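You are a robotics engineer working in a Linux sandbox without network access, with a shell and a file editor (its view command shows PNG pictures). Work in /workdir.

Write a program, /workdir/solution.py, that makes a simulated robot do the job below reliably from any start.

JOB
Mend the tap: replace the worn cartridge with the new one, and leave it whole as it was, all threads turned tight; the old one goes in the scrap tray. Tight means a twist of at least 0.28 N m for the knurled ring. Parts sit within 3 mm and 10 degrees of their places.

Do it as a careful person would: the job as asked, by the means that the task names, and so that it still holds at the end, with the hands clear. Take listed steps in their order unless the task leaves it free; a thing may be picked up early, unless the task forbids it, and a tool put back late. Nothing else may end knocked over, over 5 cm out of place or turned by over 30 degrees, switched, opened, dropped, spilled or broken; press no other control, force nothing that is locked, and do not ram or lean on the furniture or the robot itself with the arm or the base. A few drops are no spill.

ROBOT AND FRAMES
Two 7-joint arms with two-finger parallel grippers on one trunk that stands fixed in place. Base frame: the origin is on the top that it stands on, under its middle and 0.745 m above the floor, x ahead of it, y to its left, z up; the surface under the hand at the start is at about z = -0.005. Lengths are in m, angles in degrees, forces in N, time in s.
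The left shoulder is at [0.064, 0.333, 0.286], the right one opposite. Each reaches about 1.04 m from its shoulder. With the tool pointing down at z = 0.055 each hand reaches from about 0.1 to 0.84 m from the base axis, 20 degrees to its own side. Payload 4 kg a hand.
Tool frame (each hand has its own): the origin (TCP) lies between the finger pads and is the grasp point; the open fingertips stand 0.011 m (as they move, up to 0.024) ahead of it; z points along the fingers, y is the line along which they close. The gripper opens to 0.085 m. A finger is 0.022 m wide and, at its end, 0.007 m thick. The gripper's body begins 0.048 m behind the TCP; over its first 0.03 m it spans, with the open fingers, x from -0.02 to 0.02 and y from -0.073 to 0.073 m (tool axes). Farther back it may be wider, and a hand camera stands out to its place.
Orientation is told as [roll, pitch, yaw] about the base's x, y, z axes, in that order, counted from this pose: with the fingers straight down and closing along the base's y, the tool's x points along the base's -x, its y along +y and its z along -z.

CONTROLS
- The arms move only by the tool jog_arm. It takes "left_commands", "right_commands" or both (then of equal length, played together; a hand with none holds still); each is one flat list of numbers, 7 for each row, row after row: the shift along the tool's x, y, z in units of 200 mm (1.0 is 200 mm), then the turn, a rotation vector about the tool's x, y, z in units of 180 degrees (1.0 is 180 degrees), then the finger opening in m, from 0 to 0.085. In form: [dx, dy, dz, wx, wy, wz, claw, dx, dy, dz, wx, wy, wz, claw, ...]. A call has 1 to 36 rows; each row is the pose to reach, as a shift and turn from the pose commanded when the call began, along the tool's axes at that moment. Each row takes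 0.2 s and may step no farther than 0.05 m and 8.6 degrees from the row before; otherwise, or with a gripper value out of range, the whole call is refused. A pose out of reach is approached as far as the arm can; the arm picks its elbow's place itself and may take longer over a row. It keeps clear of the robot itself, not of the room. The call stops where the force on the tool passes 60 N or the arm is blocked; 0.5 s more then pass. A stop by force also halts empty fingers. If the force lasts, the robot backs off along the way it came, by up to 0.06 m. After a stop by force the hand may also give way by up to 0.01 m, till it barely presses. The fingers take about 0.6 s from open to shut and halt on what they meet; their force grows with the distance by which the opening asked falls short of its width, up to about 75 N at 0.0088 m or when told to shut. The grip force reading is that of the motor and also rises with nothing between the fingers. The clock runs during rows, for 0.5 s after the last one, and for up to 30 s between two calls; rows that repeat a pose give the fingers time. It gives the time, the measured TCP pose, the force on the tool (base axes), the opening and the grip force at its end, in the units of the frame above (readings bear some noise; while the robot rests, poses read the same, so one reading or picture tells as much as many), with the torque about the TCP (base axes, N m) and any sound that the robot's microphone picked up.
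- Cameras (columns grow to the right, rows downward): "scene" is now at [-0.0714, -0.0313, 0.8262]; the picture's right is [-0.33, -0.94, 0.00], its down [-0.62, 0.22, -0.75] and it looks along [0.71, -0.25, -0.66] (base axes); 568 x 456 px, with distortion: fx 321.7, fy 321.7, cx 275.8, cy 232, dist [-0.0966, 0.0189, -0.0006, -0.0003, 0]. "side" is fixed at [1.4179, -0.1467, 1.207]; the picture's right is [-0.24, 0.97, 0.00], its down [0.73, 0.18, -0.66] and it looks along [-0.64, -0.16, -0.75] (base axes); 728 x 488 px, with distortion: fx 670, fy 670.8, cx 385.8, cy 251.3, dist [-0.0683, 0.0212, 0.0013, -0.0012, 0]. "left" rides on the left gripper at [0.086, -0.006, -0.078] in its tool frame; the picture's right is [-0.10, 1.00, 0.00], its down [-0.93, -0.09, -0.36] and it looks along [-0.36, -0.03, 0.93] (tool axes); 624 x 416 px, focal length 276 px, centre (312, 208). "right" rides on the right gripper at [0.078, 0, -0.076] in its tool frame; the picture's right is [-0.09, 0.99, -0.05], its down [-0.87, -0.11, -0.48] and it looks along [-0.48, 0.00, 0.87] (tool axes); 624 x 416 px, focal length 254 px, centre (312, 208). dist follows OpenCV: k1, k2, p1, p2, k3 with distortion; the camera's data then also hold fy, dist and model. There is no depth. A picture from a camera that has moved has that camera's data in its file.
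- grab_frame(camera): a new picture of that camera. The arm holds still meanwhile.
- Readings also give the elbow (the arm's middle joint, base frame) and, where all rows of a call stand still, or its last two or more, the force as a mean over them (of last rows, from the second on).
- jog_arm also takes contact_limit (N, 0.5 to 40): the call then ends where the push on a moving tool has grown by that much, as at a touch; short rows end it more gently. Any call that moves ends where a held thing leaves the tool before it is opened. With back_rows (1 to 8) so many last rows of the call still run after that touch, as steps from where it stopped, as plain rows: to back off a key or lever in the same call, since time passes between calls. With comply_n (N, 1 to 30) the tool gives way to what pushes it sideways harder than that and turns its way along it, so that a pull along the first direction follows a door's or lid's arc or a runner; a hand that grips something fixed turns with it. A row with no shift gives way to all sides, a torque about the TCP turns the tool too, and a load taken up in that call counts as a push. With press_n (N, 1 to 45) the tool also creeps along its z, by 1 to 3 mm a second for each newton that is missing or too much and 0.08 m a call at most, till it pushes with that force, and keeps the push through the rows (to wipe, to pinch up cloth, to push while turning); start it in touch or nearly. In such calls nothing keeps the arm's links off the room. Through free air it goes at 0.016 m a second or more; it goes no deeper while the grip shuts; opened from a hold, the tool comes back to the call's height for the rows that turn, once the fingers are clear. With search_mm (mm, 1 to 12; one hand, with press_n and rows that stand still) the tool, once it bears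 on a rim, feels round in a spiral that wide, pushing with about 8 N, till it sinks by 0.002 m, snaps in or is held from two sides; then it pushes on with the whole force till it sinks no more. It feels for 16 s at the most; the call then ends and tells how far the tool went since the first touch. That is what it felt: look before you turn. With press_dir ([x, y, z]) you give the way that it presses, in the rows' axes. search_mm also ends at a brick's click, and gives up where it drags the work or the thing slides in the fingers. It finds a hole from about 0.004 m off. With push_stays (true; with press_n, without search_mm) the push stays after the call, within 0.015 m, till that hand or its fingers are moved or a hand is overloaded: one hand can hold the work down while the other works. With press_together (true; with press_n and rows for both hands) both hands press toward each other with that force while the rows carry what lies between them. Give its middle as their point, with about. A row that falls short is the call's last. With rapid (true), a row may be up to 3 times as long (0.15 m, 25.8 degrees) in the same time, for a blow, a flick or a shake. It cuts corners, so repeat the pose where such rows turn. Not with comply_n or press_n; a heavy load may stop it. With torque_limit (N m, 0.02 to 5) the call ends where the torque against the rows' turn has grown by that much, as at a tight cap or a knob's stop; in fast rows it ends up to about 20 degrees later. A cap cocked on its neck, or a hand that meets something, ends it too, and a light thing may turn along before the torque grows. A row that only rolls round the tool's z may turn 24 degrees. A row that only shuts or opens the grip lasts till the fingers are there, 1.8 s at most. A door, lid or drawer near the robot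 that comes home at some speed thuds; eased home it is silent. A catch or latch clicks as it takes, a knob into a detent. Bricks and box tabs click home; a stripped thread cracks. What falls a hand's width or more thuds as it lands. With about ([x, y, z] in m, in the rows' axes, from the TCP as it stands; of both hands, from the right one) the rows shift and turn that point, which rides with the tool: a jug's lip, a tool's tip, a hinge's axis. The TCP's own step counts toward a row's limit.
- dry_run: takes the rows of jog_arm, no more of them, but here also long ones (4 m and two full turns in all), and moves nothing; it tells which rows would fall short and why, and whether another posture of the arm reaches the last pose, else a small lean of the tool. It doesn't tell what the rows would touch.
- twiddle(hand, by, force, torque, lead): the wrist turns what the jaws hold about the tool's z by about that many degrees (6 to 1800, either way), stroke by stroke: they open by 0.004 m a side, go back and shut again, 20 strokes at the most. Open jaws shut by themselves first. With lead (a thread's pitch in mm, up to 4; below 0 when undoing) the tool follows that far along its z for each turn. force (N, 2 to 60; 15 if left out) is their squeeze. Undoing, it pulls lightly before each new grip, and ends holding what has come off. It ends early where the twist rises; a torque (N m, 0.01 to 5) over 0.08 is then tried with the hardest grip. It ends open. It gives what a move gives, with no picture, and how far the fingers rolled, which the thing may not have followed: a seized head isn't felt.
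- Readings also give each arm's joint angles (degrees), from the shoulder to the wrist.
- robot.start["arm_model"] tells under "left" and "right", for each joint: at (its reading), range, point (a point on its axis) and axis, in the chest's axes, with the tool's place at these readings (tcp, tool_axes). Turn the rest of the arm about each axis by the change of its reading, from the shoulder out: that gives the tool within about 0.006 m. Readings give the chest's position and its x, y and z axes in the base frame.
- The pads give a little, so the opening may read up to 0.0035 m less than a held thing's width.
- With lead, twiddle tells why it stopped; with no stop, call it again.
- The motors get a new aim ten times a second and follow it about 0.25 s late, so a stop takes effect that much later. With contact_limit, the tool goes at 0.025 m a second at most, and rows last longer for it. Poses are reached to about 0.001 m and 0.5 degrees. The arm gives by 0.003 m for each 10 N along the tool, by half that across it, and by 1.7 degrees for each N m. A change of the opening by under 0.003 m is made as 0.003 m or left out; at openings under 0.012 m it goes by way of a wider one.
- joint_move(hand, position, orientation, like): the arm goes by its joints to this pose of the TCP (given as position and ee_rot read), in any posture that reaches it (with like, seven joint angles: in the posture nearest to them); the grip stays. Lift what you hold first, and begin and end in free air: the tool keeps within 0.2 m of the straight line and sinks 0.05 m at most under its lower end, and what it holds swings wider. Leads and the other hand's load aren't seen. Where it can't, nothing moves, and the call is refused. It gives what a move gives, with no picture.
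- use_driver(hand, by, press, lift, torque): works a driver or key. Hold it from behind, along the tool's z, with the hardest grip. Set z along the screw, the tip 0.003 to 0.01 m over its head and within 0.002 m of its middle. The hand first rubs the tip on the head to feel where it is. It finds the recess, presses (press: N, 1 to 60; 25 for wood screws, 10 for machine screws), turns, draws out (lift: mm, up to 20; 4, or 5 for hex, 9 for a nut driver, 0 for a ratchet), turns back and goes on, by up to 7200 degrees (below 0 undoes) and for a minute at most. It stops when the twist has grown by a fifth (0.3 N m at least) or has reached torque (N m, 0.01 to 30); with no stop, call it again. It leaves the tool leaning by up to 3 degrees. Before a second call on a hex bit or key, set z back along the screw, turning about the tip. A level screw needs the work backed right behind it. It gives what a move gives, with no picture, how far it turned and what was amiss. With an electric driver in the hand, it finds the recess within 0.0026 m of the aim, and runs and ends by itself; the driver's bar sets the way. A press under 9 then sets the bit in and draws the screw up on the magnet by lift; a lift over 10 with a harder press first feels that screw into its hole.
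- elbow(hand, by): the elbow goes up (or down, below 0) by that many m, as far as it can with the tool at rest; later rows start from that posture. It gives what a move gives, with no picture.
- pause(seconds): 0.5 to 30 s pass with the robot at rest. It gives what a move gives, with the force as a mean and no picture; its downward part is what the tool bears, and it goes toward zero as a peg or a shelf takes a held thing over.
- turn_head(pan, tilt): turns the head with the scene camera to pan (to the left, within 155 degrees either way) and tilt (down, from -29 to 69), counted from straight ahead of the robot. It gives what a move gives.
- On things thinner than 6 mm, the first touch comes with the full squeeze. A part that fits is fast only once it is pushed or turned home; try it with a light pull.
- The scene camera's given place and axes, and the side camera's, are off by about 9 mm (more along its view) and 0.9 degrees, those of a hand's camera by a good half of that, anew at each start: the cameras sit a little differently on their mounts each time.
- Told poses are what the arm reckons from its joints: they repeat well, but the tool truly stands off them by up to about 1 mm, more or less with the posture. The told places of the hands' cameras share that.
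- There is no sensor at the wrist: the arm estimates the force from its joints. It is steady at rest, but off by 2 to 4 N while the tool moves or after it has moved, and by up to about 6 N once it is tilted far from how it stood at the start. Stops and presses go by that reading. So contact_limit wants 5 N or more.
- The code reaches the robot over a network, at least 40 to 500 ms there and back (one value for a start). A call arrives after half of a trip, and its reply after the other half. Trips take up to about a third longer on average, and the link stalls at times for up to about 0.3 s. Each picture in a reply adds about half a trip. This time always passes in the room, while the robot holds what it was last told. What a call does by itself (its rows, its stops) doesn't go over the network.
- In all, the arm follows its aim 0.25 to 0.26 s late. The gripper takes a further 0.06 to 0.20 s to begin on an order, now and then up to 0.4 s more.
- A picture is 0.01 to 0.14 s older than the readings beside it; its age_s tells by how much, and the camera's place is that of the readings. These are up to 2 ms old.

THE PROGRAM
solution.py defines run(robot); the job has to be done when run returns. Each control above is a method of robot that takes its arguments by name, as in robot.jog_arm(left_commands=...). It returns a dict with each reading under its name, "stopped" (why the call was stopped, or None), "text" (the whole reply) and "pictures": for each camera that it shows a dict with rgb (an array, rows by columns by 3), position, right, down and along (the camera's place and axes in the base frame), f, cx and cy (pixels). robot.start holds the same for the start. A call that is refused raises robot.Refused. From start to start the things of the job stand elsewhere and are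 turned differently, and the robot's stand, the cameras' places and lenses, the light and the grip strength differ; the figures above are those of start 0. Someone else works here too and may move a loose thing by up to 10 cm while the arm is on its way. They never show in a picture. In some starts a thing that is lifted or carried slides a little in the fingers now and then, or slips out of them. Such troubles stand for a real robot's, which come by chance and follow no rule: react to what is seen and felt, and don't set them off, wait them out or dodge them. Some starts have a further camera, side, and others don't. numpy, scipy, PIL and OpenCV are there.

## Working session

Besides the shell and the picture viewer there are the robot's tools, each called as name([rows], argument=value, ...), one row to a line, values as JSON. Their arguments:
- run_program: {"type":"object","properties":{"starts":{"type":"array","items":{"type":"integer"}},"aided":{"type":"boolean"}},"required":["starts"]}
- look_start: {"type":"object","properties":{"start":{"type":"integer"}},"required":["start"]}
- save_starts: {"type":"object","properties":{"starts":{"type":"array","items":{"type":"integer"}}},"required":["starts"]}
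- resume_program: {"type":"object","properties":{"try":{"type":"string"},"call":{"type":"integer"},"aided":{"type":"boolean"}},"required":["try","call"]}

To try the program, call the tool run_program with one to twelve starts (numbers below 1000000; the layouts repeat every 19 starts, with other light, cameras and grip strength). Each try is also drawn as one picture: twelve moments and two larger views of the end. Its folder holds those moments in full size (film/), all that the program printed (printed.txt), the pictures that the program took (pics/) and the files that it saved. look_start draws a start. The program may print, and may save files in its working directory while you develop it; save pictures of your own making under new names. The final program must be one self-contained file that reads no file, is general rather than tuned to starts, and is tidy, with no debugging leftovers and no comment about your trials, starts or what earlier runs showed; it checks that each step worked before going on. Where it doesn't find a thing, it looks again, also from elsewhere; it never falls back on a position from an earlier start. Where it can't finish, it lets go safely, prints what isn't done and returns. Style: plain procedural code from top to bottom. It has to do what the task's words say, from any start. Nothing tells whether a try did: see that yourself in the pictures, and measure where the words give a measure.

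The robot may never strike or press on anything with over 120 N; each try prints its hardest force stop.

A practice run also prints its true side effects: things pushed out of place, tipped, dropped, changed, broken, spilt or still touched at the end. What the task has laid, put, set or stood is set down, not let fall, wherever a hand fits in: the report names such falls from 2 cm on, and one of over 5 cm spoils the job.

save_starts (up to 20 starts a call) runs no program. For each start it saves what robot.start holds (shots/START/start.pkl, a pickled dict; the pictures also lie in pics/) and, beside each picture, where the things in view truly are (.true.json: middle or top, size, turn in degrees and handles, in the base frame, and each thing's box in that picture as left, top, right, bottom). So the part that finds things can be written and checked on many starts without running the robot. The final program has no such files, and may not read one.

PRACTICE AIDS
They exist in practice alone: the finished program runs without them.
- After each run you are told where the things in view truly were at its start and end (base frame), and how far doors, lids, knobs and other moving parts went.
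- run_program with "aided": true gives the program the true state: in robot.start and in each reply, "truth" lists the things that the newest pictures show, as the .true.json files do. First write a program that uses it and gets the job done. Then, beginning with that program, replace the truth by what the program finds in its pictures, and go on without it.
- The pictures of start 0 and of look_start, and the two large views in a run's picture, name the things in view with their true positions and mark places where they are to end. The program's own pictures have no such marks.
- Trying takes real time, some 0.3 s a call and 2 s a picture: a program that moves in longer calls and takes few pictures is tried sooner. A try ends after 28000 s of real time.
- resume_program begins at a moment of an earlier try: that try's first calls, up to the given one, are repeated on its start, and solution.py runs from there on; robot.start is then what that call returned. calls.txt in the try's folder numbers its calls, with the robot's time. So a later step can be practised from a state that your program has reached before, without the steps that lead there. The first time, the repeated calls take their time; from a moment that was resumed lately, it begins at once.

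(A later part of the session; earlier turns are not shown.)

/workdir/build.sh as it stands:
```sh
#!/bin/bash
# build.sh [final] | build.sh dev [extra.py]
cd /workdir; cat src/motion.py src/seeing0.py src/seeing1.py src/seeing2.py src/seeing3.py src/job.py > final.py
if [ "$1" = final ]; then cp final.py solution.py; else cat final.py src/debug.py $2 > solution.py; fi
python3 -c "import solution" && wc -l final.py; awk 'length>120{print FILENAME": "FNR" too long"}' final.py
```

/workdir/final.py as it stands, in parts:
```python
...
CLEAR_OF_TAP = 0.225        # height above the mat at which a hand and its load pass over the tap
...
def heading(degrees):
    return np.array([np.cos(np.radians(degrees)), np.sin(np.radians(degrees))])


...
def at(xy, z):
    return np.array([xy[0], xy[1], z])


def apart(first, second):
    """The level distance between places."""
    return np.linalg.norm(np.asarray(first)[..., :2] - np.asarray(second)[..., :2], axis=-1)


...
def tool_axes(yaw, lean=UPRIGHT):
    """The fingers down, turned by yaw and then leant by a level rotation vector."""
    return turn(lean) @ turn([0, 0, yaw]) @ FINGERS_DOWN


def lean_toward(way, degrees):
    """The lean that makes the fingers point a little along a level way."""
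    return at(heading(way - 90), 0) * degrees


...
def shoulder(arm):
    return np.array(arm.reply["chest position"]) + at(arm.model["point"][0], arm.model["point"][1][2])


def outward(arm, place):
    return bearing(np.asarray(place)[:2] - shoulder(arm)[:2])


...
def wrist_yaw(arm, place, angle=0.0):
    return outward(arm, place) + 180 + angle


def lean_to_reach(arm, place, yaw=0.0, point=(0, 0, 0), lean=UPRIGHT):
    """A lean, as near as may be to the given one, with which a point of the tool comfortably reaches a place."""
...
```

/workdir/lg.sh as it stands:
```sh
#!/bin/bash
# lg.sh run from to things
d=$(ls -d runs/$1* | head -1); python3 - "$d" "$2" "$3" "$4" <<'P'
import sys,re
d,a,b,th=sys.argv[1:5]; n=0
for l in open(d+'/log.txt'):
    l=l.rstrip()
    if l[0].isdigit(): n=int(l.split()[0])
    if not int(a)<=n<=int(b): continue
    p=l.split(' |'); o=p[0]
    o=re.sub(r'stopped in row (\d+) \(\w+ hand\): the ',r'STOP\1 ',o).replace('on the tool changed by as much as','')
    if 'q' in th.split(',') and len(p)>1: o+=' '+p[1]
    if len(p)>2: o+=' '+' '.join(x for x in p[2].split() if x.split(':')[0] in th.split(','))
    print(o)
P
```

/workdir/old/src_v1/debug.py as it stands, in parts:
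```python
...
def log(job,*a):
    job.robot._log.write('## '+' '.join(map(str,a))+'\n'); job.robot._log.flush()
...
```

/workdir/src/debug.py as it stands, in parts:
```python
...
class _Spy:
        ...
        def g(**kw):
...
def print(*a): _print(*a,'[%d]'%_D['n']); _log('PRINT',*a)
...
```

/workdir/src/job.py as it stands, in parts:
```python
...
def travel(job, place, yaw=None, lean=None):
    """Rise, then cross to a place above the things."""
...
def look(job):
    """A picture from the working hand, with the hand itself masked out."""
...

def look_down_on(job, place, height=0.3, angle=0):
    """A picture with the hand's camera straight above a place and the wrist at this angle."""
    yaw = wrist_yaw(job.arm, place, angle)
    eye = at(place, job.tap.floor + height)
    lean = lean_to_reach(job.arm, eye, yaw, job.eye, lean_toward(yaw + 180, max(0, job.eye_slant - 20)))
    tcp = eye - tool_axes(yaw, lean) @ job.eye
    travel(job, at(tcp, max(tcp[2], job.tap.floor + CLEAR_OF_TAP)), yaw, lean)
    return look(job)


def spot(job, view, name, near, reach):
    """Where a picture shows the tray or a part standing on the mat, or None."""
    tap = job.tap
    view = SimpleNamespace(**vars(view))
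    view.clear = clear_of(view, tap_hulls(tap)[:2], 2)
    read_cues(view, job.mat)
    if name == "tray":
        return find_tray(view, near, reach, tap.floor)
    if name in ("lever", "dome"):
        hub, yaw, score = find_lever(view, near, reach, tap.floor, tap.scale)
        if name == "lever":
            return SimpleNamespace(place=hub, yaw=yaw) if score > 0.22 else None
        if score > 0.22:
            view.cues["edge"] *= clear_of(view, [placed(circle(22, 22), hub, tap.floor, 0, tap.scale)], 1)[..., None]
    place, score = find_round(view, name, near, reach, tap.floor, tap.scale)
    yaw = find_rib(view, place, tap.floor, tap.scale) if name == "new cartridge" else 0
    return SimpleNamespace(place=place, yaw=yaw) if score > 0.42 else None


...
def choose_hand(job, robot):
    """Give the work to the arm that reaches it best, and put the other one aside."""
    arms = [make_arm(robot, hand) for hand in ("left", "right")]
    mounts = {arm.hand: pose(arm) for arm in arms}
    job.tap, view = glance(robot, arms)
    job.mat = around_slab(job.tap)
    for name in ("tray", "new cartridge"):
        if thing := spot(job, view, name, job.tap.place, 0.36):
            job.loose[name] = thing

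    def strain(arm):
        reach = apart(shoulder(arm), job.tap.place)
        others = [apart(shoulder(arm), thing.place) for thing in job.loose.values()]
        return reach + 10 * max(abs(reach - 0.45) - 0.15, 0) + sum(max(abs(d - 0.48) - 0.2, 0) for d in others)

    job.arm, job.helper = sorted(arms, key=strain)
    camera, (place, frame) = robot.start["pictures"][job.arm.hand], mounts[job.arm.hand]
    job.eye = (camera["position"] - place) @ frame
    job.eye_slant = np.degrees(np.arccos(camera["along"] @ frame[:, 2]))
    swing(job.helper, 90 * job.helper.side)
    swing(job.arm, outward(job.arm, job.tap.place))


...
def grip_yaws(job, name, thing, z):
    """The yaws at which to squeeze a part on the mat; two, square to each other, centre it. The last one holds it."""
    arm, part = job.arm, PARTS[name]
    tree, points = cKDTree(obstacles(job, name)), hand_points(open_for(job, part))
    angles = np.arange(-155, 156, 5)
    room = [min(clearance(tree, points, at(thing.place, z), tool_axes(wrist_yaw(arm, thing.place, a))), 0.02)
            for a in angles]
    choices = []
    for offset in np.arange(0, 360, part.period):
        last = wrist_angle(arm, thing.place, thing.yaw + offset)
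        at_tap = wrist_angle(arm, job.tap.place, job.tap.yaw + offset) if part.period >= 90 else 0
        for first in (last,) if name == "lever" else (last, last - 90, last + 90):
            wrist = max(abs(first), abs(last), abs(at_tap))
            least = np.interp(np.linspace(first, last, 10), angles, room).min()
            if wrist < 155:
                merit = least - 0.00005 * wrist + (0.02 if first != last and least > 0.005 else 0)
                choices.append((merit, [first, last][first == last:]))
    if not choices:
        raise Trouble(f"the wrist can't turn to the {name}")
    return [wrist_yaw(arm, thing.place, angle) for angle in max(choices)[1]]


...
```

View /workdir/tmp/m.png

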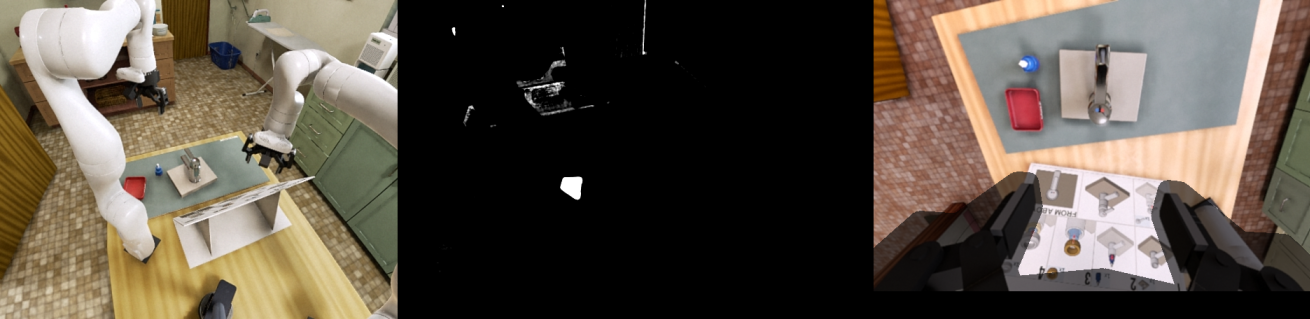

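```bash
cd /workdir && sed -i 's/\[first, last\]\[first == last:\]/[last] if first == last else [first, last]/' src/job.py && rm tmp/m.png; python3 t12.py && wc -l src/*.py
```

```text
1 right [[-31], [52, -38], [43, -47], [4, 94]] [0.42, 0.58, 0.43, 0.52] 1.5
10 right [[-31], [51, -39], [43, -47], [-5, -95]] [0.38, 0.54, 0.39, 0.59] 1.3
12 left [[4], [38, -52], [47, -43], [30, -60]] [0.38, 0.64, 0.61, 0.55] 1.1
13 right [[-17], [43, -47], [46, -44], [16, -74]] [0.36, 0.37, 0.6, 0.52] 1.5
16 left [[55], [46, -44], [38, -52], [-80]] [0.51, 0.59, 0.43, 0.6] 1.2
18 left [[74], [43, -47], [39, -51], [-41, 49]] [0.51, 0.57, 0.55, 0.6] 1.5
19 right [[-19], [50, -40], [52, -38], [-5, -95]] [0.46, 0.6, 0.48, 0.59] 1.5
3 right [[-21], [41, -49], [51, -39], [-59, 31]] [0.32, 0.56, 0.35, 0.57] 1.4
4 right [[-34], [51, -39], [39, -51], [-49, 41]] [0.37, 0.52, 0.59, 0.38] 1.8
6 right [[-60], [52, -38], [51, -39], [85, -5]] [0.47, 0.36, 0.41, 0.58] 1.5
8 right [[-21], [52, -38], [42, -48], [-85, 5]] [0.39, 0.41, 0.55, 0.51] 1.2
9 right [[-26], [50, -40], [40, -50], [-23, 67]] [0.36, 0.36, 0.46, 0.53] 1.3
5 right [[-19], [39, -51], [44, -46], [82, -8]] [0.41, 0.44, 0.57, 0.54] 1.4
0 right [[-19], [38, -52], [51, -39], [-5, -95]] [0.47, 0.5, 0.59, 0.4] 1.4
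11 right [[6], [38, -52], [45, -45], [30, -60]] [0.36, 0.36, 0.43, 0.52] 1.4
7 left [[59], [44, -46], [51, -39], [50, -40]] [0.5, 0.57, 0.57, 0.42] 1.6
   65 src/debug.py
  697 src/job.py
  350 src/motion.py
   42 src/seeing0.py
   51 src/seeing1.py
  103 src/seeing2.py
  123 src/seeing3.py
 1431 total
```

View /workdir/tmp/m.png

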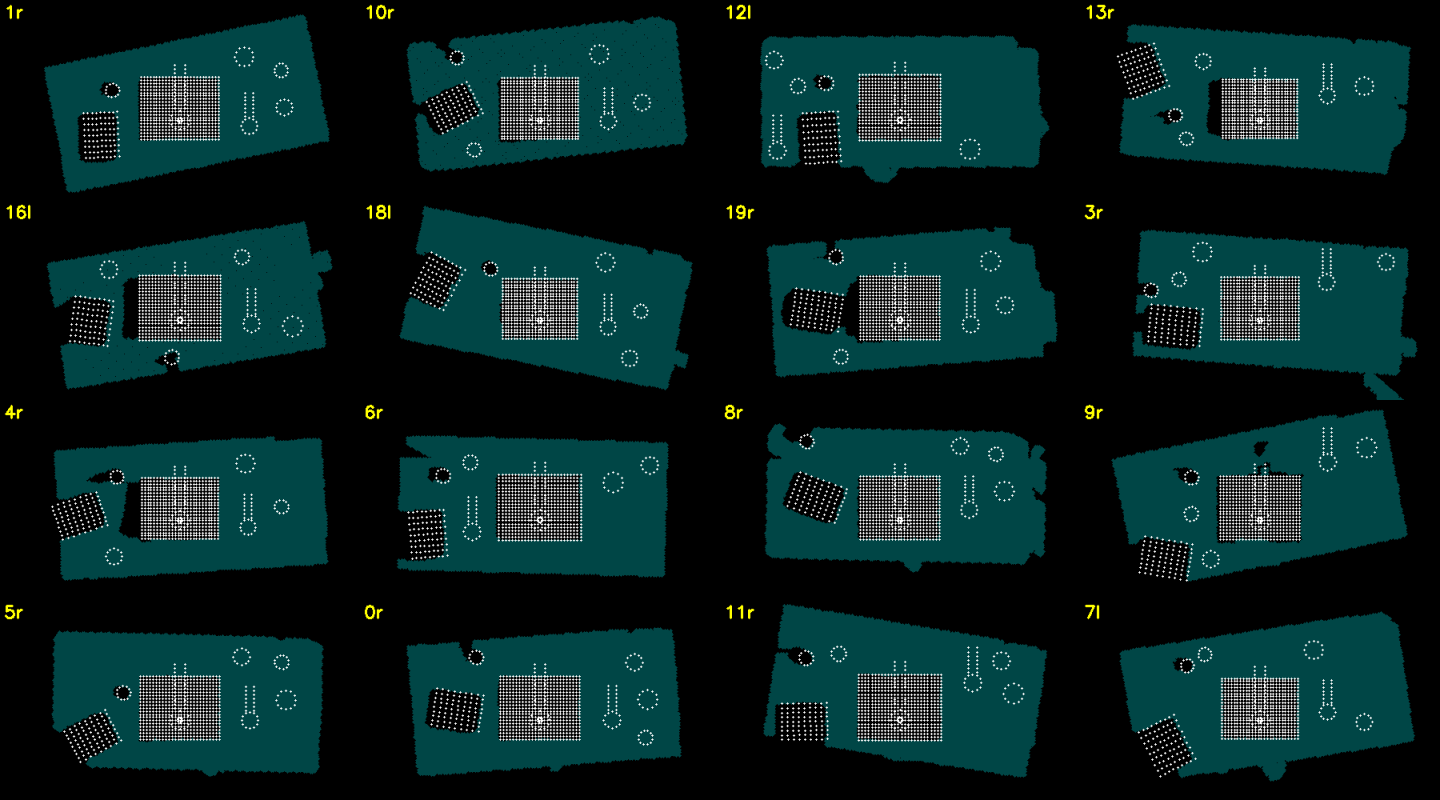

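```bash
cd /workdir && ./build.sh dev
```

```text
1366 final.py
final.py: 491 too long
final.py: 553 too long
```

run_program(starts=[10,7], aided=true)

```text
start 10: the program ran to its end; ended at 908 s after 518 calls; force stops 0; side effects: none; picture: runs/024_start10/film.png
truly, at the start (base frame, m): new cartridge middle [0.713, 0.048, 0.035], turned -65.0 degrees; chrome dome middle [0.497, -0.096, 0.121], turned 70.0 degrees; tap lever middle [0.526, -0.106, 0.147], turned 70.0 degrees; scrap tray top [0.597, 0.095, 0.004], turned -83.0 degrees; tap leaflet middle [0.231, -0.022, 0.117], turned 79.0 degrees; scrap tray middle [0.597, 0.095, 0.011], turned -83.0 degrees; mixer tap middle [0.529, -0.107, 0.056], turned 70.0 degrees; tap repair board middle [0.553, -0.134, -0.003], turned 76.0 degrees
truly, at the end (base frame, m): new cartridge middle [0.5, -0.096, 0.111], turned 69.0 degrees; chrome dome middle [0.498, -0.096, 0.121], turned 158.0 degrees; tap lever middle [0.565, -0.082, 0.058], turned -54.0 degrees; worn cartridge middle [0.598, 0.096, 0.039], turned -145.0 degrees; scrap tray top [0.598, 0.095, 0.004], turned -83.0 degrees; mixer tap middle [0.53, -0.107, 0.056], turned 70.0 degrees; tap repair board middle [0.554, -0.134, -0.003], turned 76.0 degrees; scrap tray middle [0.598, 0.095, 0.011], turned -83.0 degrees; tap leaflet middle [0.231, -0.022, 0.117], turned 79.0 degrees
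Trying to take the lever off: a part slipped out of the fingers. [71]
Trying to put the lever on: the lever is no longer where it was seen. [491]
Trying to put the lever on: the lever is no longer where it was seen. [499]
Trying to put the lever on: the lever is no longer where it was seen. [507]
Trying to put the lever on: the lever is no longer where it was seen. [515]
Not done: put the lever on; check the whole tap. [518]

start 7: the program ran to its end; ended at 438 s after 210 calls; force stops 0; side effects: none; picture: runs/024_start7/film.png
truly, at the start (base frame, m): new cartridge middle [0.417, 0.47, 0.041], turned 71.0 degrees; chrome dome middle [0.405, 0.245, 0.125], turned 123.0 degrees; tap lever middle [0.43, 0.261, 0.15], turned 123.0 degrees; scrap tray top [0.223, 0.402, 0.01], turned -120.0 degrees; tap leaflet middle [0.264, 0.022, 0.128], turned 130.0 degrees; mixer tap middle [0.432, 0.263, 0.061], turned 123.0 degrees; scrap tray middle [0.223, 0.402, 0.017], turned -120.0 degrees; tap repair board middle [0.463, 0.262, 0.003], turned 132.0 degrees
truly, at the end (base frame, m): new cartridge middle [0.418, 0.47, 0.041], turned 71.0 degrees; knurled ring middle [0.58, 0.054, 0.015], turned 48.0 degrees; chrome dome middle [0.626, 0.214, 0.016], turned -54.0 degrees; tap lever middle [0.525, 0.122, 0.02], turned 123.0 degrees; worn cartridge middle [0.624, 0.129, 0.041], turned -70.0 degrees; scrap tray top [0.223, 0.402, 0.01], turned -120.0 degrees; mixer tap middle [0.433, 0.263, 0.061], turned 123.0 degrees; tap repair board middle [0.464, 0.262, 0.003], turned 132.0 degrees; tap leaflet middle [0.264, 0.022, 0.128], turned 130.0 degrees
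Trying to put the worn cartridge in the tray: a place is out of reach. [173]
Trying to put the worn cartridge in the tray: the worn cartridge is no longer where it was seen. [191]
Trying to put the worn cartridge in the tray: the worn cartridge is no longer where it was seen. [199]
Trying to put the worn cartridge in the tray: the worn cartridge is no longer where it was seen. [207]
Not done: put the worn cartridge in the tray; put the new cartridge in; screw the ring tight; put the dome on; put the lever on; check the whole tap. [210]
```

```bash
cd /workdir && ./lg.sh 024_start10 52 74 q,leve | cut -c1-215
```

```text
52 move<hold_tap_down<draw_out t 111.4 [548.4 48.9 380.7] [12.1 -29.8 -133.1] F [0.0 -2.8 0.3] T [0.24 0.08 -0.21] w 0.0   q 12 36 -2 52 -31 96 -66 leve:526,-106,147/70/0
53 hold_tap_down<draw_out<take_off t 112.4 [548.3 49.5 380.5] [12.2 -29.8 -133.2] F [-1.4 -1.9 -0.6] T [0.08 -0.12 -0.05] w 0.0  {'left hand out of reach approached as far as the arm can': 'row 1'} q 12 36 -2 52 -31
54 move<hold_tap_down<draw_out t 114.9 [547.9 48.8 126.7] [12.2 -29.9 -133.2] F [0.2 -2.0 1.8] T [0.32 -0.11 -0.3] w 0.0   q 11 47 -4 80 -33 62 -45 leve:526,-106,147/70/0
55 hold_tap_down<draw_out<take_off t 115.9 [548.1 49.1 127.5] [12.2 -29.8 -133.2] F [0.4 -2.7 1.6] T [0.38 -0.13 -0.31] w 0.0  {'left hand out of reach approached as far as the arm can': 'row 1'} q 11 46 -4 80 -33 6
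56 move<hold_tap_down<draw_out t 118.4 [517.3 -36.2 59.0] [12.2 -29.8 -133.2] F [0.2 -1.6 0.3] T [-0.02 0.04 -0.34] w 0.0   q 19 53 -6 83 -37 50 -47 leve:526,-106,147/70/0
57 touch_down<hold_tap_down<draw_out t 120.0 [517.5 -36.2 55.7] [12.2 -29.8 -133.2] F [-0.5 -1.1 1.6] T [0.12 -0.08 -0.27] w 0.0 STOP4 force on the tool changed   q 19 53 -6 83 -37 49 -47 leve:526,-106,147/70/0
58 touch_down<hold_tap_down<draw_out t 120.9 [517.5 -36.2 55.7] [12.3 -29.8 -133.3] F [-1.3 -0.3 4.8] T [0.14 -0.07 -0.26] w 0.0   q 19 53 -6 83 -37 49 -47 leve:526,-106,147/70/0
59 press<hold_tap_down<draw_out t 122.6 [517.6 -36.2 55.6] [12.4 -30.0 -133.4] F [-5.6 3.9 19.8] T [0.21 0.07 -0.25] w 0.0   q 19 53 -6 83 -37 49 -47 leve:526,-106,147/70/0
60 press<hold_tap_down<draw_out t 124.1 [517.6 -36.2 55.6] [12.5 -30.1 -133.6] F [-9.1 7.2 31.4] T [0.26 0.17 -0.26] w 0.0   q 18 53 -6 83 -37 49 -46 leve:526,-107,147/70/0
61 press<hold_tap_down<draw_out t 125.2 [517.7 -36.2 55.6] [12.5 -30.1 -133.4] F [-10.5 8.4 36.6] T [0.28 0.2 -0.28] w 0.0   q 18 53 -6 83 -37 49 -46 leve:526,-107,147/70/0
62 pull<draw_out<take_off t 129.1 [495.9 -94.5 179.2] [0.2 0.2 160.3] F [0.5 -0.1 -2.1] T [0.13 -0.14 -0.04] w 40.0  {'heard': 'pop'} q 31 32 4 88 -2 60 -46 leve:527,-106,167/70/0
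63 ease<release_tap<draw_out t 130.8 [517.8 -36.5 55.7] [12.1 -29.8 -132.9] F [-0.2 -1.2 1.7] T [0.1 -0.04 -0.31] w 0.0   q 19 53 -6 83 -37 49 -47 leve:527,-106,167/70/0
64 move<release_tap<draw_out t 131.8 [517.6 -36.5 59.3] [12.1 -29.8 -132.9] F [0.3 -0.3 0.4] T [-0.06 0.07 -0.3] w 0.0   q 19 52 -6 83 -37 49 -47 leve:527,-106,167/70/0
65 move<release_tap<draw_out t 133.4 [547.8 49.3 127.9] [12.2 -29.7 -132.9] F [0.3 -3.4 0.1] T [0.45 0.09 -0.37] w 0.0   q 11 46 -4 80 -33 62 -46 leve:527,-106,167/70/0
66 move<release_tap<draw_out t 135.9 [547.5 49.4 380.0] [12.1 -29.6 -132.8] F [0.4 -1.5 0.8] T [0.2 0.12 -0.11] w 0.0   q 12 35 -2 52 -30 95 -66 leve:527,-106,167/70/0
67 move<release_tap<draw_out t 139.8 [507.1 369.0 449.8] [0.2 -0.1 -129.8] F [-0.8 -1.4 -1.9] T [0.21 -0.14 -0.21] w 0.0   q -1 20 8 56 -3 104 -43 leve:527,-106,167/70/0
68 move<swing<release_tap t 140.9 [506.7 368.4 449.1] [0.2 -0.1 -129.9] F [-0.9 -0.7 -0.2] T [0.18 -0.27 -0.08] w 0.0   q -1 20 8 56 -3 104 -43 leve:527,-106,167/70/0
69 swing<release_tap<draw_out t 143.9 [364.8 661.6 449.5] [0.0 -0.1 -132.2] F [-0.5 -1.4 -1.9] T [0.18 -0.11 -0.25] w 0.0   q -48 20 0 55 0 105 -0 leve:527,-106,167/70/0
70 swing<release_tap<draw_out t 146.8 [59.9 779.3 449.4] [0.2 -0.1 -90.1] F [-0.6 -1.7 -0.3] T [0.44 -0.13 -0.16] w 0.0   q -89 20 2 56 -1 104 1 leve:526,-106,167/70/0
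## free_place ('lever', array([ 0.4466, -0.2598]))
71 move<rise<travel t 148.1 [495.2 -94.5 224.9] [0.0 0.4 160.3] F [1.0 0.8 0.1] T [-0.35 0.15 -0.04] w 6.0 STOP3 held thing left the tool;(M)  q 31 29 4 84 -2 67 -46 leve:554,-104,77/-54/16
## PRINT Trying to take the lever off: a part slipped out of the fingers.
72 ease<get_clear t 148.9 [495.3 -94.5 224.7] [0.0 0.3 160.3] F [1.0 0.4 0.2] T [-0.33 0.2 -0.1] w 0.0   q 31 29 4 84 -2 67 -46 leve:564,-83,58/-54/20
73 grip<get_clear t 150.0 [495.2 -94.5 224.7] [0.0 0.3 160.3] F [1.0 0.5 0.2] T [-0.34 0.21 -0.09] w 12.0   q 31 29 4 84 -2 67 -46 leve:564,-83,58/-54/20
74 move<travel<hover t 151.1 [496.7 -95.4 224.7] [0.0 0.3 160.3] F [0.8 0.3 0.3] T [-0.3 0.09 -0.16] w 12.0   q 31 29 4 84 -2 68 -46 leve:564,-83,58/-54/20
```

View /workdir/runs/024_start10/film.png

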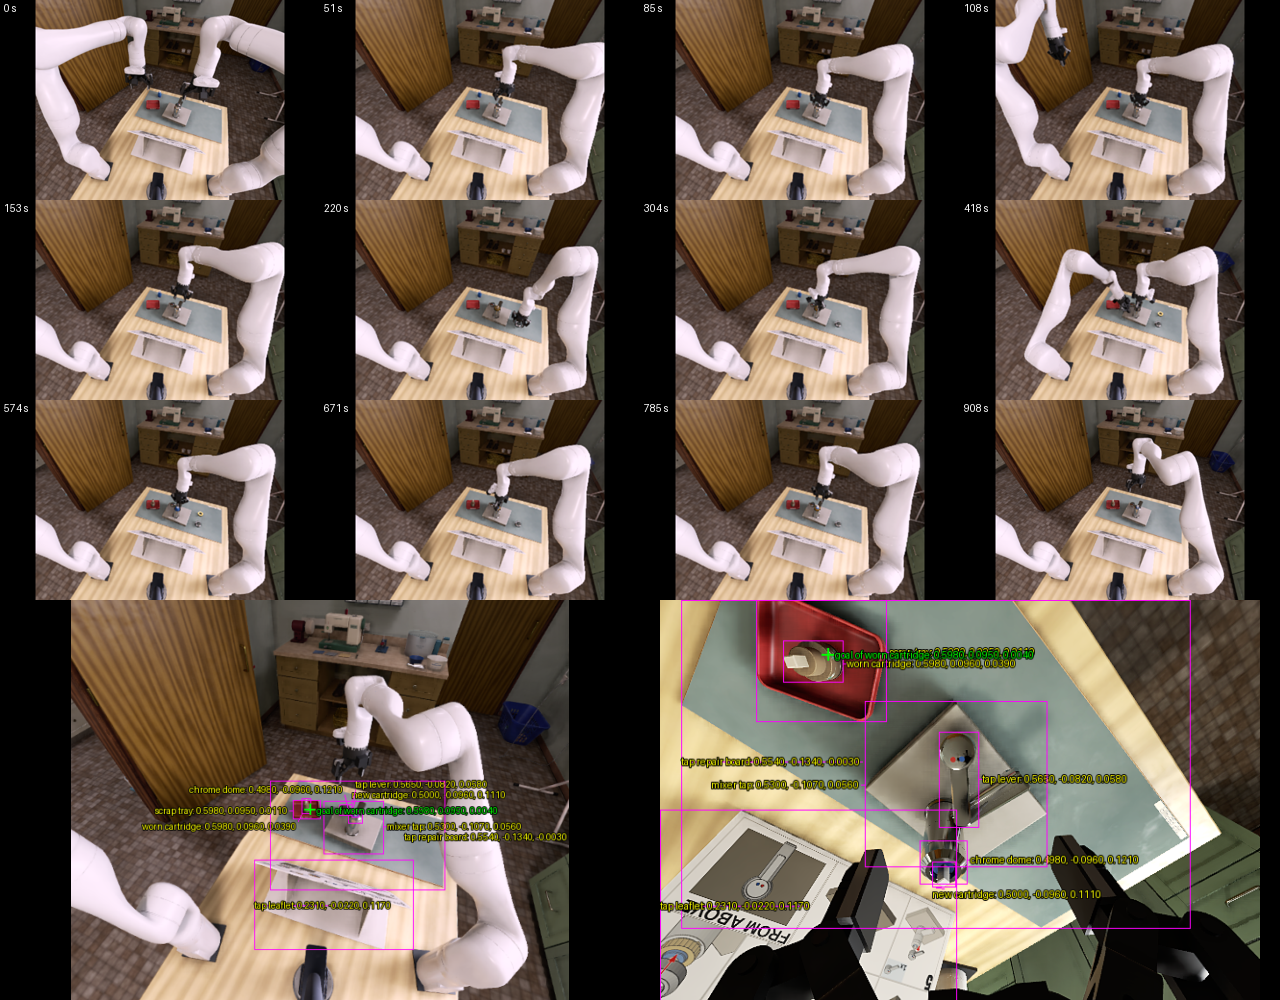

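```bash
cd /workdir && python3 - <<'E'
s=open('src/job.py').read()
a=s.index('def look_down_on'); b=s.index('def spot(')
s=s[:a]+'''def look_down_on(job, place, height=0.3, angle=0):
    """A picture with the hand's camera straight above a place and the wrist near this angle, as reach allows."""
    arm = job.arm
    reach = np.clip(apart(place, shoulder(arm)), 0.28, 0.9)
    eye = at(shoulder(arm)[:2] + reach * heading(outward(arm, place)), job.tap.floor + height)
    slant = np.degrees(np.arccos(job.gaze[2]))
    for tried in sorted(range(-130, 131, 10), key=lambda other: abs(other - angle)):
        yaw = wrist_yaw(arm, eye, tried)
        lean = lean_to_reach(arm, eye, yaw, job.eye, lean_toward(yaw + 180, max(0, slant - 20)))
        if (tool_axes(yaw, lean) @ job.gaze)[2] < -np.cos(np.radians(26)):
            break
    tcp = eye - tool_axes(yaw, lean) @ job.eye
    travel(job, at(tcp, max(tcp[2], job.tap.floor + CLEAR_OF_TAP)), yaw, lean)
    return look(job)


'''+s[b:]
s=s.replace('''    job.eye = (camera["position"] - place) @ frame
    job.eye_slant = np.degrees(np.arccos(camera["along"] @ frame[:, 2]))
''','''    job.eye, job.gaze = (camera["position"] - place) @ frame, camera["along"] @ frame
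''')
open('src/job.py','w').write(s)
E
cat > sm.py <<'E'
# one-line-per-run summary of logs
import sys,glob,re
for d in sorted(glob.glob('runs/'+sys.argv[1]+'*'),key=lambda d:int(d.split('start')[1])):
    L=open(d+'/log.txt').read().split('\n'); g=lambda k:[l[4+len(k):] for l in L if l.startswith('## '+k)]
    st=''; helped=[]; srch=[]; q3=0
    for l in L:
        if l.startswith('## STAGE'): st=re.search(r'(lever|dome|ring|worn|new|tap)',l).group(1)
        if ' touch_down<hold_tap_down' in l and st not in helped: helped.append(st)
        if re.match(r'\d+ fit_on',l) and 'first touch' in l: srch.append(st)
    print(d[14:],'snd',' '.join(x[4:] for x in g('sound')),'| felt',re.sub(r'\s+',' ',' '.join(g('feel_column'))).replace('0.00','.'),'| help',*helped,'| search',*srch,'| elb',sum(' raise_elbow' in l for l in L),'tight',sum(' roll<tighten' in l for l in L),'|',' '.join(g('END'))[-9:])
E
python3 sm.py 024; ./lg.sh 024_start10 36 48 leve | cut -c1-190;  ./build.sh dev
```

```text
7 snd -2.2 0.1 | felt [-.01 .07] | help lever | search | elb 0 tight 0 |  real 457
10 snd -0.1 -0.6 0.4 0.2 0.5 | felt [.02 .01] | help lever worn | search new | elb 0 tight 12 | real 1153
36 move<take_off<put_aside t 80.6 [496.8 -94.5 224.3] [-0.1 0.0 160.4] F [0.3 0.0 -1.9] T [-0.26 -0.07 0.08] w 53.2   leve:526,-106,147/70/0
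37 move<come_over<take_off t 81.9 [496.2 -94.5 192.7] [-0.1 -0.1 160.4] F [2.8 1.3 -0.9] T [-0.23 0.17 -0.03] w 53.2   leve:526,-106,147/70/0
38 touch_down<squeeze<take_off t 85.4 [496.5 -94.9 157.6] [-0.1 0.0 160.4] F [1.7 0.2 0.4] T [-0.13 0.28 0.08] w 53.2   leve:526,-106,147/70/0
39 move<move_exactly<squeeze t 86.9 [496.5 -94.9 157.7] [-0.1 0.0 160.4] F [1.6 0.2 0.5] T [-0.13 0.27 0.08] w 53.2   leve:526,-106,147/70/0
40 move<move_exactly<squeeze t 88.4 [496.5 -94.9 157.6] [-0.1 0.0 160.4] F [1.7 0.3 0.5] T [-0.14 0.28 0.09] w 53.2   leve:526,-106,147/70/0
41 move<move_exactly<squeeze t 89.9 [495.6 -95.1 158.7] [0.3 0.2 160.4] F [1.1 0.6 1.5] T [-0.17 0.13 -0.05] w 53.2   leve:526,-106,147/70/0
42 grip<squeeze<take_off t 91.7 [495.7 -94.6 158.9] [0.2 0.2 160.4] F [0.8 3.1 1.0] T [-0.18 0.11 0.06] w 40.0   leve:526,-106,147/70/0
43 pull<draw_out<take_off t 93.8 [495.7 -94.6 158.9] [0.2 0.2 160.4] F [0.7 1.4 0.9] T [-0.16 0.1 0.09] w 40.0 STOP7 force on the tool changed  leve:526,-106,147/70/0
44 ease<pull<draw_out t 94.7 [495.7 -94.6 158.9] [0.2 0.2 160.4] F [0.7 3.1 1.0] T [-0.18 0.11 0.05] w 40.0   leve:526,-106,147/70/0
45 pull<draw_out<take_off t 96.9 [495.7 -94.7 158.9] [0.2 0.2 160.4] F [0.7 1.4 1.0] T [-0.15 0.1 0.08] w 40.0 STOP6 force on the tool changed  leve:526,-106,147/70/0
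46 ease<pull<draw_out t 97.8 [495.7 -94.7 158.9] [0.2 0.2 160.4] F [0.7 3.1 1.0] T [-0.18 0.11 0.06] w 40.0   leve:526,-106,147/70/0
47 pull<draw_out<take_off t 99.8 [495.7 -94.7 158.9] [0.2 0.2 160.4] F [0.5 1.5 0.9] T [-0.17 0.09 0.08] w 40.0 STOP6 force on the tool changed  leve:526,-106,147/70/0
48 ease<pull<draw_out t 100.7 [495.7 -94.7 158.9] [0.2 0.2 160.4] F [0.7 3.0 0.9] T [-0.16 0.1 0.06] w 40.0   leve:526,-106,147/70/0
1371 final.py
final.py: 491 too long
final.py: 553 too long
```

run_program(starts=[20,21,22,23,24,25,26,27,28,30,31,38], aided=true)

```text
start 20: the program ran to its end; ended at 883 s after 467 calls; force stops 0; side effects: none; picture: runs/025_start20/film.png
truly, at the start (base frame, m): new cartridge middle [0.773, -0.265, 0.033], turned -171.0 degrees; chrome dome middle [0.601, -0.33, 0.12], turned 44.0 degrees; tap lever middle [0.623, -0.353, 0.146], turned 44.0 degrees; scrap tray top [0.715, -0.166, 0.002], turned -43.0 degrees; tap leaflet middle [0.366, -0.099, 0.13], turned 39.0 degrees
truly, at the end (base frame, m): new cartridge middle [0.604, -0.331, 0.11], turned 44.0 degrees; chrome dome middle [0.603, -0.33, 0.12], turned 177.0 degrees; tap lever middle [0.625, -0.352, 0.146], turned 44.0 degrees; worn cartridge middle [0.717, -0.165, 0.037], turned -166.0 degrees; scrap tray top [0.717, -0.166, 0.002], turned -43.0 degrees; mixer tap middle [0.627, -0.354, 0.054], turned 44.0 degrees; tap repair board middle [0.621, -0.369, -0.005], turned 56.0 degrees; scrap tray middle [0.717, -0.166, 0.009], turned -43.0 degrees; tap leaflet middle [0.366, -0.099, 0.13], turned 39.0 degrees
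Trying to put the dome on: the dome is no longer where it was seen. [382]
The tap is mended, and the worn cartridge is in the tray. [467]

start 21: the program ran to its end; ended at 365 s after 180 calls; force stops 8, the hardest at 82 N; side effects: mixer nut is still touched; mixer tap leaflet is still touched; picture: runs/025_start21/film.png
truly, at the start (base frame, m): new cartridge middle [0.576, 0.22, 0.039], turned 103.0 degrees; chrome dome middle [0.423, -0.022, 0.123], turned 100.0 degrees; tap lever middle [0.453, -0.017, 0.148], turned 100.0 degrees; scrap tray top [0.356, 0.231, 0.009], turned 79.0 degrees; mixer tap middle [0.456, -0.016, 0.059], turned 100.0 degrees; tap repair board middle [0.455, -0.016, 0.002], turned 90.0 degrees; tap leaflet middle [0.154, 0.057, 0.121], turned 91.0 degrees; scrap tray middle [0.356, 0.231, 0.016], turned 79.0 degrees
truly, at the end (base frame, m): new cartridge middle [0.579, 0.219, 0.039], turned 103.0 degrees; knurled ring middle [0.16, -0.122, 0.113], turned -161.0 degrees; chrome dome middle [0.243, -0.199, 0.008], turned -100.0 degrees; tap lever middle [0.374, -0.193, 0.019], turned 100.0 degrees; worn cartridge middle [0.427, -0.022, 0.113], turned 100.0 degrees; scrap tray top [0.359, 0.232, 0.009], turned 78.0 degrees; tap leaflet middle [0.152, 0.033, 0.121], turned 73.0 degrees; mixer tap middle [0.458, -0.016, 0.059], turned 100.0 degrees; tap repair board middle [0.461, -0.016, 0.002], turned 90.0 degrees; smokestack crown middle [0.064, -0.263, -0.188], turned -180.0 degrees; life ring middle [-0.011, -0.264, -0.189], turned -180.0 degrees; scrap tray middle [0.359, 0.232, 0.016], turned 78.0 degrees; bath boat board middle [-0.118, -0.201, -0.198], turned -180.0 degrees
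Trying to unscrew the ring: the arm was stopped in row 7 (left hand): the force on the tool passed its limit at 65 N (the readings are from after the stop); the commanded pose is now the measured one. [145]
Trying to get clear: the arm was stopped in row 7 (left hand): the force on the tool passed its limit at 70 N (the readings are from after the stop); the commanded pose is now the measured one. [150]
Trying to unscrew the ring: the arm was stopped in row 7 (left hand): the force on the tool passed its limit at 77 N (the readings are from after the stop); the commanded pose is now the measured one. [155]
Trying to get clear: the arm was stopped in row 7 (left hand): the force on the tool passed its limit at 69 N (the readings are from after the stop); the commanded pose is now the measured one. [160]
Trying to unscrew the ring: the arm was stopped in row 7 (left hand): the force on the tool passed its limit at 66 N (the readings are from after the stop); the commanded pose is now the measured one. [165]
Trying to get clear: the arm was stopped in row 7 (left hand): the force on the tool passed its limit at 75 N (the readings are from after the stop); the commanded pose is now the measured one. [170]
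Trying to unscrew the ring: the arm was stopped in row 7 (left hand): the force on the tool passed its limit at 82 N (the readings are from after the stop); the commanded pose is now the measured one. [175]
Trying to get clear: the arm was stopped in row 7 (left hand): the force on the tool passed its limit at 79 N (the readings are from after the stop); the commanded pose is now the measured one. [180]
Not done: unscrew the ring; put the worn cartridge in the tray; put the new cartridge in; screw the ring tight; put the dome on; put the lever on; check the whole tap. [180]

start 22: the program ran to its end; ended at 817 s after 420 calls; force stops 0; side effects: none; picture: runs/025_start22/film.png
truly, at the start (base frame, m): new cartridge middle [0.658, -0.179, 0.038], turned 135.0 degrees; chrome dome middle [0.405, -0.3, 0.125], turned 41.0 degrees; tap lever middle [0.425, -0.324, 0.151], turned 41.0 degrees; scrap tray top [0.556, -0.153, 0.007], turned 35.0 degrees; tap leaflet middle [0.303, -0.08, 0.128], turned 34.0 degrees; mixer tap middle [0.427, -0.326, 0.059], turned 41.0 degrees; tap repair board middle [0.415, -0.35, 0.0], turned 37.0 degrees
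truly, at the end (base frame, m): new cartridge middle [0.407, -0.303, 0.115], turned 41.0 degrees; chrome dome middle [0.406, -0.302, 0.125], turned 119.0 degrees; tap lever middle [0.426, -0.325, 0.151], turned 41.0 degrees; worn cartridge middle [0.555, -0.152, 0.042], turned -169.0 degrees; scrap tray top [0.556, -0.153, 0.007], turned 35.0 degrees; mixer tap middle [0.428, -0.327, 0.059], turned 41.0 degrees; tap repair board middle [0.416, -0.351, 0.0], turned 37.0 degrees; tap leaflet middle [0.303, -0.08, 0.128], turned 34.0 degrees; scrap tray middle [0.556, -0.153, 0.014], turned 35.0 degrees
The tap is mended, and the worn cartridge is in the tray. [420]

start 23: the program ran to its end; ended at 744 s after 417 calls; force stops 0; side effects: none; picture: runs/025_start23/film.png
truly, at the start (base frame, m): new cartridge middle [0.748, -0.273, 0.037], turned 46.0 degrees; chrome dome middle [0.561, -0.305, 0.122], turned 45.0 degrees; tap lever middle [0.583, -0.327, 0.148], turned 45.0 degrees; scrap tray top [0.748, -0.139, 0.007], turned 62.0 degrees; tap leaflet middle [0.348, -0.044, 0.138], turned 61.0 degrees; mixer tap middle [0.585, -0.329, 0.057], turned 45.0 degrees; tap repair board middle [0.565, -0.347, -0.001], turned 48.0 degrees
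truly, at the end (base frame, m): new cartridge middle [0.563, -0.306, 0.112], turned 44.0 degrees; chrome dome middle [0.563, -0.305, 0.122], turned 134.0 degrees; tap lever middle [0.585, -0.327, 0.148], turned 46.0 degrees; worn cartridge middle [0.747, -0.138, 0.041], turned -165.0 degrees; scrap tray top [0.749, -0.139, 0.007], turned 62.0 degrees; mixer tap middle [0.586, -0.329, 0.057], turned 44.0 degrees; tap repair board middle [0.566, -0.347, -0.001], turned 48.0 degrees; tap leaflet middle [0.348, -0.044, 0.138], turned 61.0 degrees; scrap tray middle [0.749, -0.139, 0.014], turned 62.0 degrees
Trying to take the dome off: a part slipped out of the fingers. [92]
The tap is mended, and the worn cartridge is in the tray. [417]

start 24: the program ran to its end; ended at 722 s after 440 calls; force stops 0; side effects: none; picture: runs/025_start24/film.png
truly, at the start (base frame, m): new cartridge middle [0.603, 0.009, 0.032], turned 114.0 degrees; chrome dome middle [0.506, -0.113, 0.121], turned 78.0 degrees; tap lever middle [0.537, -0.12, 0.147], turned 78.0 degrees; scrap tray top [0.515, 0.108, 0.0], turned -75.0 degrees; tap leaflet middle [0.232, 0.046, 0.127], turned 68.0 degrees; mixer tap middle [0.54, -0.121, 0.054], turned 78.0 degrees; tap repair board middle [0.547, -0.139, -0.007], turned 76.0 degrees; scrap tray middle [0.515, 0.108, 0.007], turned -75.0 degrees
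truly, at the end (base frame, m): new cartridge middle [0.51, -0.113, 0.11], turned 77.0 degrees; chrome dome middle [0.508, -0.113, 0.121], turned 155.0 degrees; tap lever middle [0.54, -0.12, 0.147], turned 78.0 degrees; worn cartridge middle [0.515, 0.109, 0.036], turned -136.0 degrees; scrap tray top [0.516, 0.108, 0.0], turned -75.0 degrees; mixer tap middle [0.542, -0.12, 0.054], turned 78.0 degrees; tap repair board middle [0.548, -0.139, -0.007], turned 76.0 degrees; scrap tray middle [0.516, 0.108, 0.007], turned -75.0 degrees; tap leaflet middle [0.232, 0.046, 0.127], turned 68.0 degrees
The tap is mended, and the worn cartridge is in the tray. [440]

start 25: the program ran to its end; ended at 827 s after 434 calls; force stops 0; side effects: none; picture: runs/025_start25/film.png
truly, at the start (base frame, m): new cartridge middle [0.664, -0.264, 0.041], turned 91.0 degrees; chrome dome middle [0.414, -0.356, 0.132], turned 45.0 degrees; tap lever middle [0.438, -0.379, 0.16], turned 45.0 degrees; scrap tray top [0.589, -0.134, 0.008], turned 139.0 degrees; tap leaflet middle [0.258, -0.067, 0.125], turned 62.0 degrees; scrap tray middle [0.589, -0.134, 0.015], turned 139.0 degrees; mixer tap middle [0.439, -0.381, 0.063], turned 45.0 degrees
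truly, at the end (base frame, m): new cartridge middle [0.415, -0.358, 0.122], turned 45.0 degrees; chrome dome middle [0.414, -0.357, 0.132], turned -180.0 degrees; tap lever middle [0.438, -0.38, 0.16], turned 46.0 degrees; worn cartridge middle [0.59, -0.134, 0.045], turned -160.0 degrees; scrap tray top [0.589, -0.135, 0.008], turned 139.0 degrees; mixer tap middle [0.44, -0.382, 0.063], turned 45.0 degrees; tap repair board middle [0.454, -0.367, 0.0], turned 44.0 degrees; tap leaflet middle [0.258, -0.067, 0.125], turned 62.0 degrees; scrap tray middle [0.589, -0.135, 0.015], turned 139.0 degrees
The tap is mended, and the worn cartridge is in the tray. [434]

start 26: the program ran to its end; ended at 786 s after 459 calls; force stops 0; side effects: none; picture: runs/025_start26/film.png
truly, at the start (base frame, m): new cartridge middle [0.417, 0.47, 0.041], turned 71.0 degrees; chrome dome middle [0.405, 0.245, 0.125], turned 123.0 degrees; tap lever middle [0.43, 0.261, 0.15], turned 123.0 degrees; scrap tray top [0.223, 0.402, 0.01], turned -120.0 degrees; tap leaflet middle [0.264, 0.022, 0.128], turned 130.0 degrees; mixer tap middle [0.432, 0.263, 0.061], turned 123.0 degrees; scrap tray middle [0.223, 0.402, 0.017], turned -120.0 degrees; tap repair board middle [0.463, 0.262, 0.003], turned 132.0 degrees
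truly, at the end (base frame, m): new cartridge middle [0.407, 0.246, 0.115], turned 123.0 degrees; chrome dome middle [0.405, 0.245, 0.125], turned 33.0 degrees; tap lever middle [0.431, 0.262, 0.15], turned 123.0 degrees; worn cartridge middle [0.219, 0.4, 0.044], turned 25.0 degrees; scrap tray top [0.223, 0.402, 0.01], turned -120.0 degrees; mixer tap middle [0.433, 0.263, 0.061], turned 123.0 degrees; tap repair board middle [0.464, 0.262, 0.003], turned 132.0 degrees; scrap tray middle [0.223, 0.402, 0.017], turned -120.0 degrees; tap leaflet middle [0.264, 0.022, 0.128], turned 130.0 degrees
The tap is mended, and the worn cartridge is in the tray. [459]

start 27: the program ran to its end; ended at 872 s after 414 calls; force stops 0; side effects: none; picture: runs/025_start27/film.png
truly, at the start (base frame, m): new cartridge middle [0.68, 0.117, 0.042], turned 131.0 degrees; chrome dome middle [0.446, -0.078, 0.13], turned 80.0 degrees; tap lever middle [0.478, -0.083, 0.156], turned 80.0 degrees; scrap tray top [0.538, 0.115, 0.01], turned -120.0 degrees; mixer tap middle [0.48, -0.083, 0.063], turned 80.0 degrees; tap leaflet middle [0.193, 0.039, 0.131], turned 83.0 degrees; tap repair board middle [0.508, -0.079, 0.003], turned 79.0 degrees; scrap tray middle [0.538, 0.115, 0.017], turned -120.0 degrees
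truly, at the end (base frame, m): new cartridge middle [0.449, -0.077, 0.12], turned 80.0 degrees; chrome dome middle [0.448, -0.077, 0.13], turned 161.0 degrees; tap lever middle [0.479, -0.083, 0.156], turned 80.0 degrees; worn cartridge middle [0.537, 0.117, 0.046], turned -137.0 degrees; scrap tray top [0.538, 0.116, 0.01], turned -120.0 degrees; mixer tap middle [0.482, -0.083, 0.063], turned 80.0 degrees; tap repair board middle [0.51, -0.078, 0.003], turned 79.0 degrees; tap leaflet middle [0.193, 0.039, 0.131], turned 83.0 degrees; scrap tray middle [0.538, 0.116, 0.017], turned -120.0 degrees
The tap is mended, and the worn cartridge is in the tray. [414]

start 28: the program ran to its end; ended at 695 s after 416 calls; force stops 0; side effects: none; picture: runs/025_start28/film.png
truly, at the start (base frame, m): new cartridge middle [0.621, -0.219, 0.035], turned 168.0 degrees; chrome dome middle [0.423, -0.25, 0.124], turned 41.0 degrees; tap lever middle [0.444, -0.274, 0.15], turned 41.0 degrees; scrap tray top [0.539, -0.024, 0.003], turned -149.0 degrees; mixer tap middle [0.446, -0.276, 0.056], turned 41.0 degrees; tap leaflet middle [0.205, -0.072, 0.124], turned 62.0 degrees; tap repair board middle [0.459, -0.292, -0.004], turned 52.0 degrees
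truly, at the end (base frame, m): new cartridge middle [0.421, -0.251, 0.113], turned 42.0 degrees; chrome dome middle [0.42, -0.25, 0.124], turned 126.0 degrees; tap lever middle [0.441, -0.274, 0.15], turned 42.0 degrees; worn cartridge middle [0.54, -0.021, 0.039], turned -164.0 degrees; scrap tray top [0.539, -0.024, 0.003], turned -149.0 degrees; mixer tap middle [0.443, -0.276, 0.056], turned 42.0 degrees; tap repair board middle [0.459, -0.292, -0.004], turned 52.0 degrees; tap leaflet middle [0.205, -0.072, 0.124], turned 62.0 degrees; scrap tray middle [0.539, -0.024, 0.01], turned -149.0 degrees
The tap is mended, and the worn cartridge is in the tray. [416]

start 30: the program ran to its end; ended at 808 s after 416 calls; force stops 0; side effects: none; picture: runs/025_start30/film.png
truly, at the start (base frame, m): new cartridge middle [0.626, -0.351, 0.037], turned 28.0 degrees; chrome dome middle [0.353, -0.412, 0.129], turned 46.0 degrees; tap lever middle [0.377, -0.435, 0.157], turned 46.0 degrees; scrap tray top [0.515, -0.238, 0.004], turned 47.0 degrees; tap leaflet middle [0.283, -0.109, 0.129], turned 42.0 degrees; mixer tap middle [0.379, -0.437, 0.059], turned 46.0 degrees; tap repair board middle [0.395, -0.47, -0.003], turned 37.0 degrees; scrap tray middle [0.515, -0.238, 0.011], turned 47.0 degrees
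truly, at the end (base frame, m): new cartridge middle [0.354, -0.413, 0.119], turned 46.0 degrees; chrome dome middle [0.353, -0.412, 0.129], turned 136.0 degrees; tap lever middle [0.377, -0.435, 0.157], turned 46.0 degrees; worn cartridge middle [0.515, -0.237, 0.041], turned -169.0 degrees; scrap tray top [0.515, -0.239, 0.004], turned 47.0 degrees; mixer tap middle [0.379, -0.437, 0.059], turned 46.0 degrees; tap repair board middle [0.396, -0.471, -0.003], turned 37.0 degrees; scrap tray middle [0.515, -0.239, 0.011], turned 47.0 degrees; tap leaflet middle [0.283, -0.109, 0.129], turned 42.0 degrees
The tap is mended, and the worn cartridge is in the tray. [416]

start 31: the program ran to its end; ended at 480 s after 246 calls; force stops 0; side effects: none; picture: runs/025_start31/film.png
truly, at the start (base frame, m): new cartridge middle [0.62, 0.225, 0.043], turned 19.0 degrees; chrome dome middle [0.542, 0.034, 0.134], turned 94.0 degrees; tap lever middle [0.575, 0.037, 0.162], turned 94.0 degrees; scrap tray top [0.484, 0.226, 0.01], turned -172.0 degrees; tap leaflet middle [0.246, 0.025, 0.136], turned 97.0 degrees; mixer tap middle [0.577, 0.037, 0.065], turned 94.0 degrees; scrap tray middle [0.484, 0.226, 0.017], turned -172.0 degrees; tap repair board middle [0.587, 0.038, 0.003], turned 94.0 degrees
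truly, at the end (base frame, m): new cartridge middle [0.62, 0.225, 0.043], turned 19.0 degrees; knurled ring middle [0.666, 0.354, 0.016], turned -83.0 degrees; chrome dome middle [0.482, -0.152, 0.017], turned -101.0 degrees; tap lever middle [0.486, 0.337, 0.021], turned 94.0 degrees; worn cartridge middle [0.484, 0.224, 0.047], turned -14.0 degrees; scrap tray top [0.484, 0.226, 0.01], turned -172.0 degrees; scrap tray middle [0.484, 0.226, 0.017], turned -172.0 degrees; mixer tap middle [0.578, 0.037, 0.065], turned 94.0 degrees; tap repair board middle [0.587, 0.038, 0.003], turned 94.0 degrees; tap leaflet middle [0.246, 0.025, 0.136], turned 97.0 degrees
Trying to put the new cartridge in: the new cartridge is no longer where it was seen. [219]
Trying to put the new cartridge in: the new cartridge is no longer where it was seen. [227]
Trying to put the new cartridge in: the new cartridge is no longer where it was seen. [235]
Trying to put the new cartridge in: the new cartridge is no longer where it was seen. [243]
Not done: put the new cartridge in; screw the ring tight; put the dome on; put the lever on; check the whole tap. [246]

start 38: the program ran to its end; ended at 200 s after 120 calls; force stops 0; side effects: none; picture: runs/025_start38/film.png
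truly, at the start (base frame, m): new cartridge middle [0.829, -0.392, 0.038], turned -100.0 degrees; chrome dome middle [0.607, -0.399, 0.127], turned 46.0 degrees; tap lever middle [0.63, -0.421, 0.154], turned 46.0 degrees; scrap tray top [0.767, -0.267, 0.006], turned 38.0 degrees; tap leaflet middle [0.436, -0.155, 0.131], turned 56.0 degrees; mixer tap middle [0.632, -0.423, 0.06], turned 46.0 degrees; tap repair board middle [0.634, -0.439, -0.001], turned 51.0 degrees
truly, at the end (base frame, m): new cartridge middle [0.829, -0.392, 0.038], turned -100.0 degrees; chrome dome middle [0.607, -0.399, 0.127], turned 46.0 degrees; tap lever middle [0.61, -0.483, 0.049], turned 136.0 degrees; scrap tray top [0.767, -0.267, 0.006], turned 38.0 degrees; mixer tap middle [0.632, -0.423, 0.06], turned 46.0 degrees; tap repair board middle [0.634, -0.439, -0.001], turned 51.0 degrees; scrap tray middle [0.767, -0.267, 0.013], turned 38.0 degrees; tap leaflet middle [0.436, -0.155, 0.131], turned 56.0 degrees
Trying to take the lever off: a part slipped out of the fingers. [44]
Trying to take the lever off: the lever is not to be found. [68]
Trying to take the lever off: the lever is not to be found. [92]
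Trying to take the lever off: the lever is not to be found. [118]
Not done: take the lever off; take the dome off; unscrew the ring; put the worn cartridge in the tray; put the new cartridge in; screw the ring tight; put the dome on; put the lever on; check the whole tap. [120]
```

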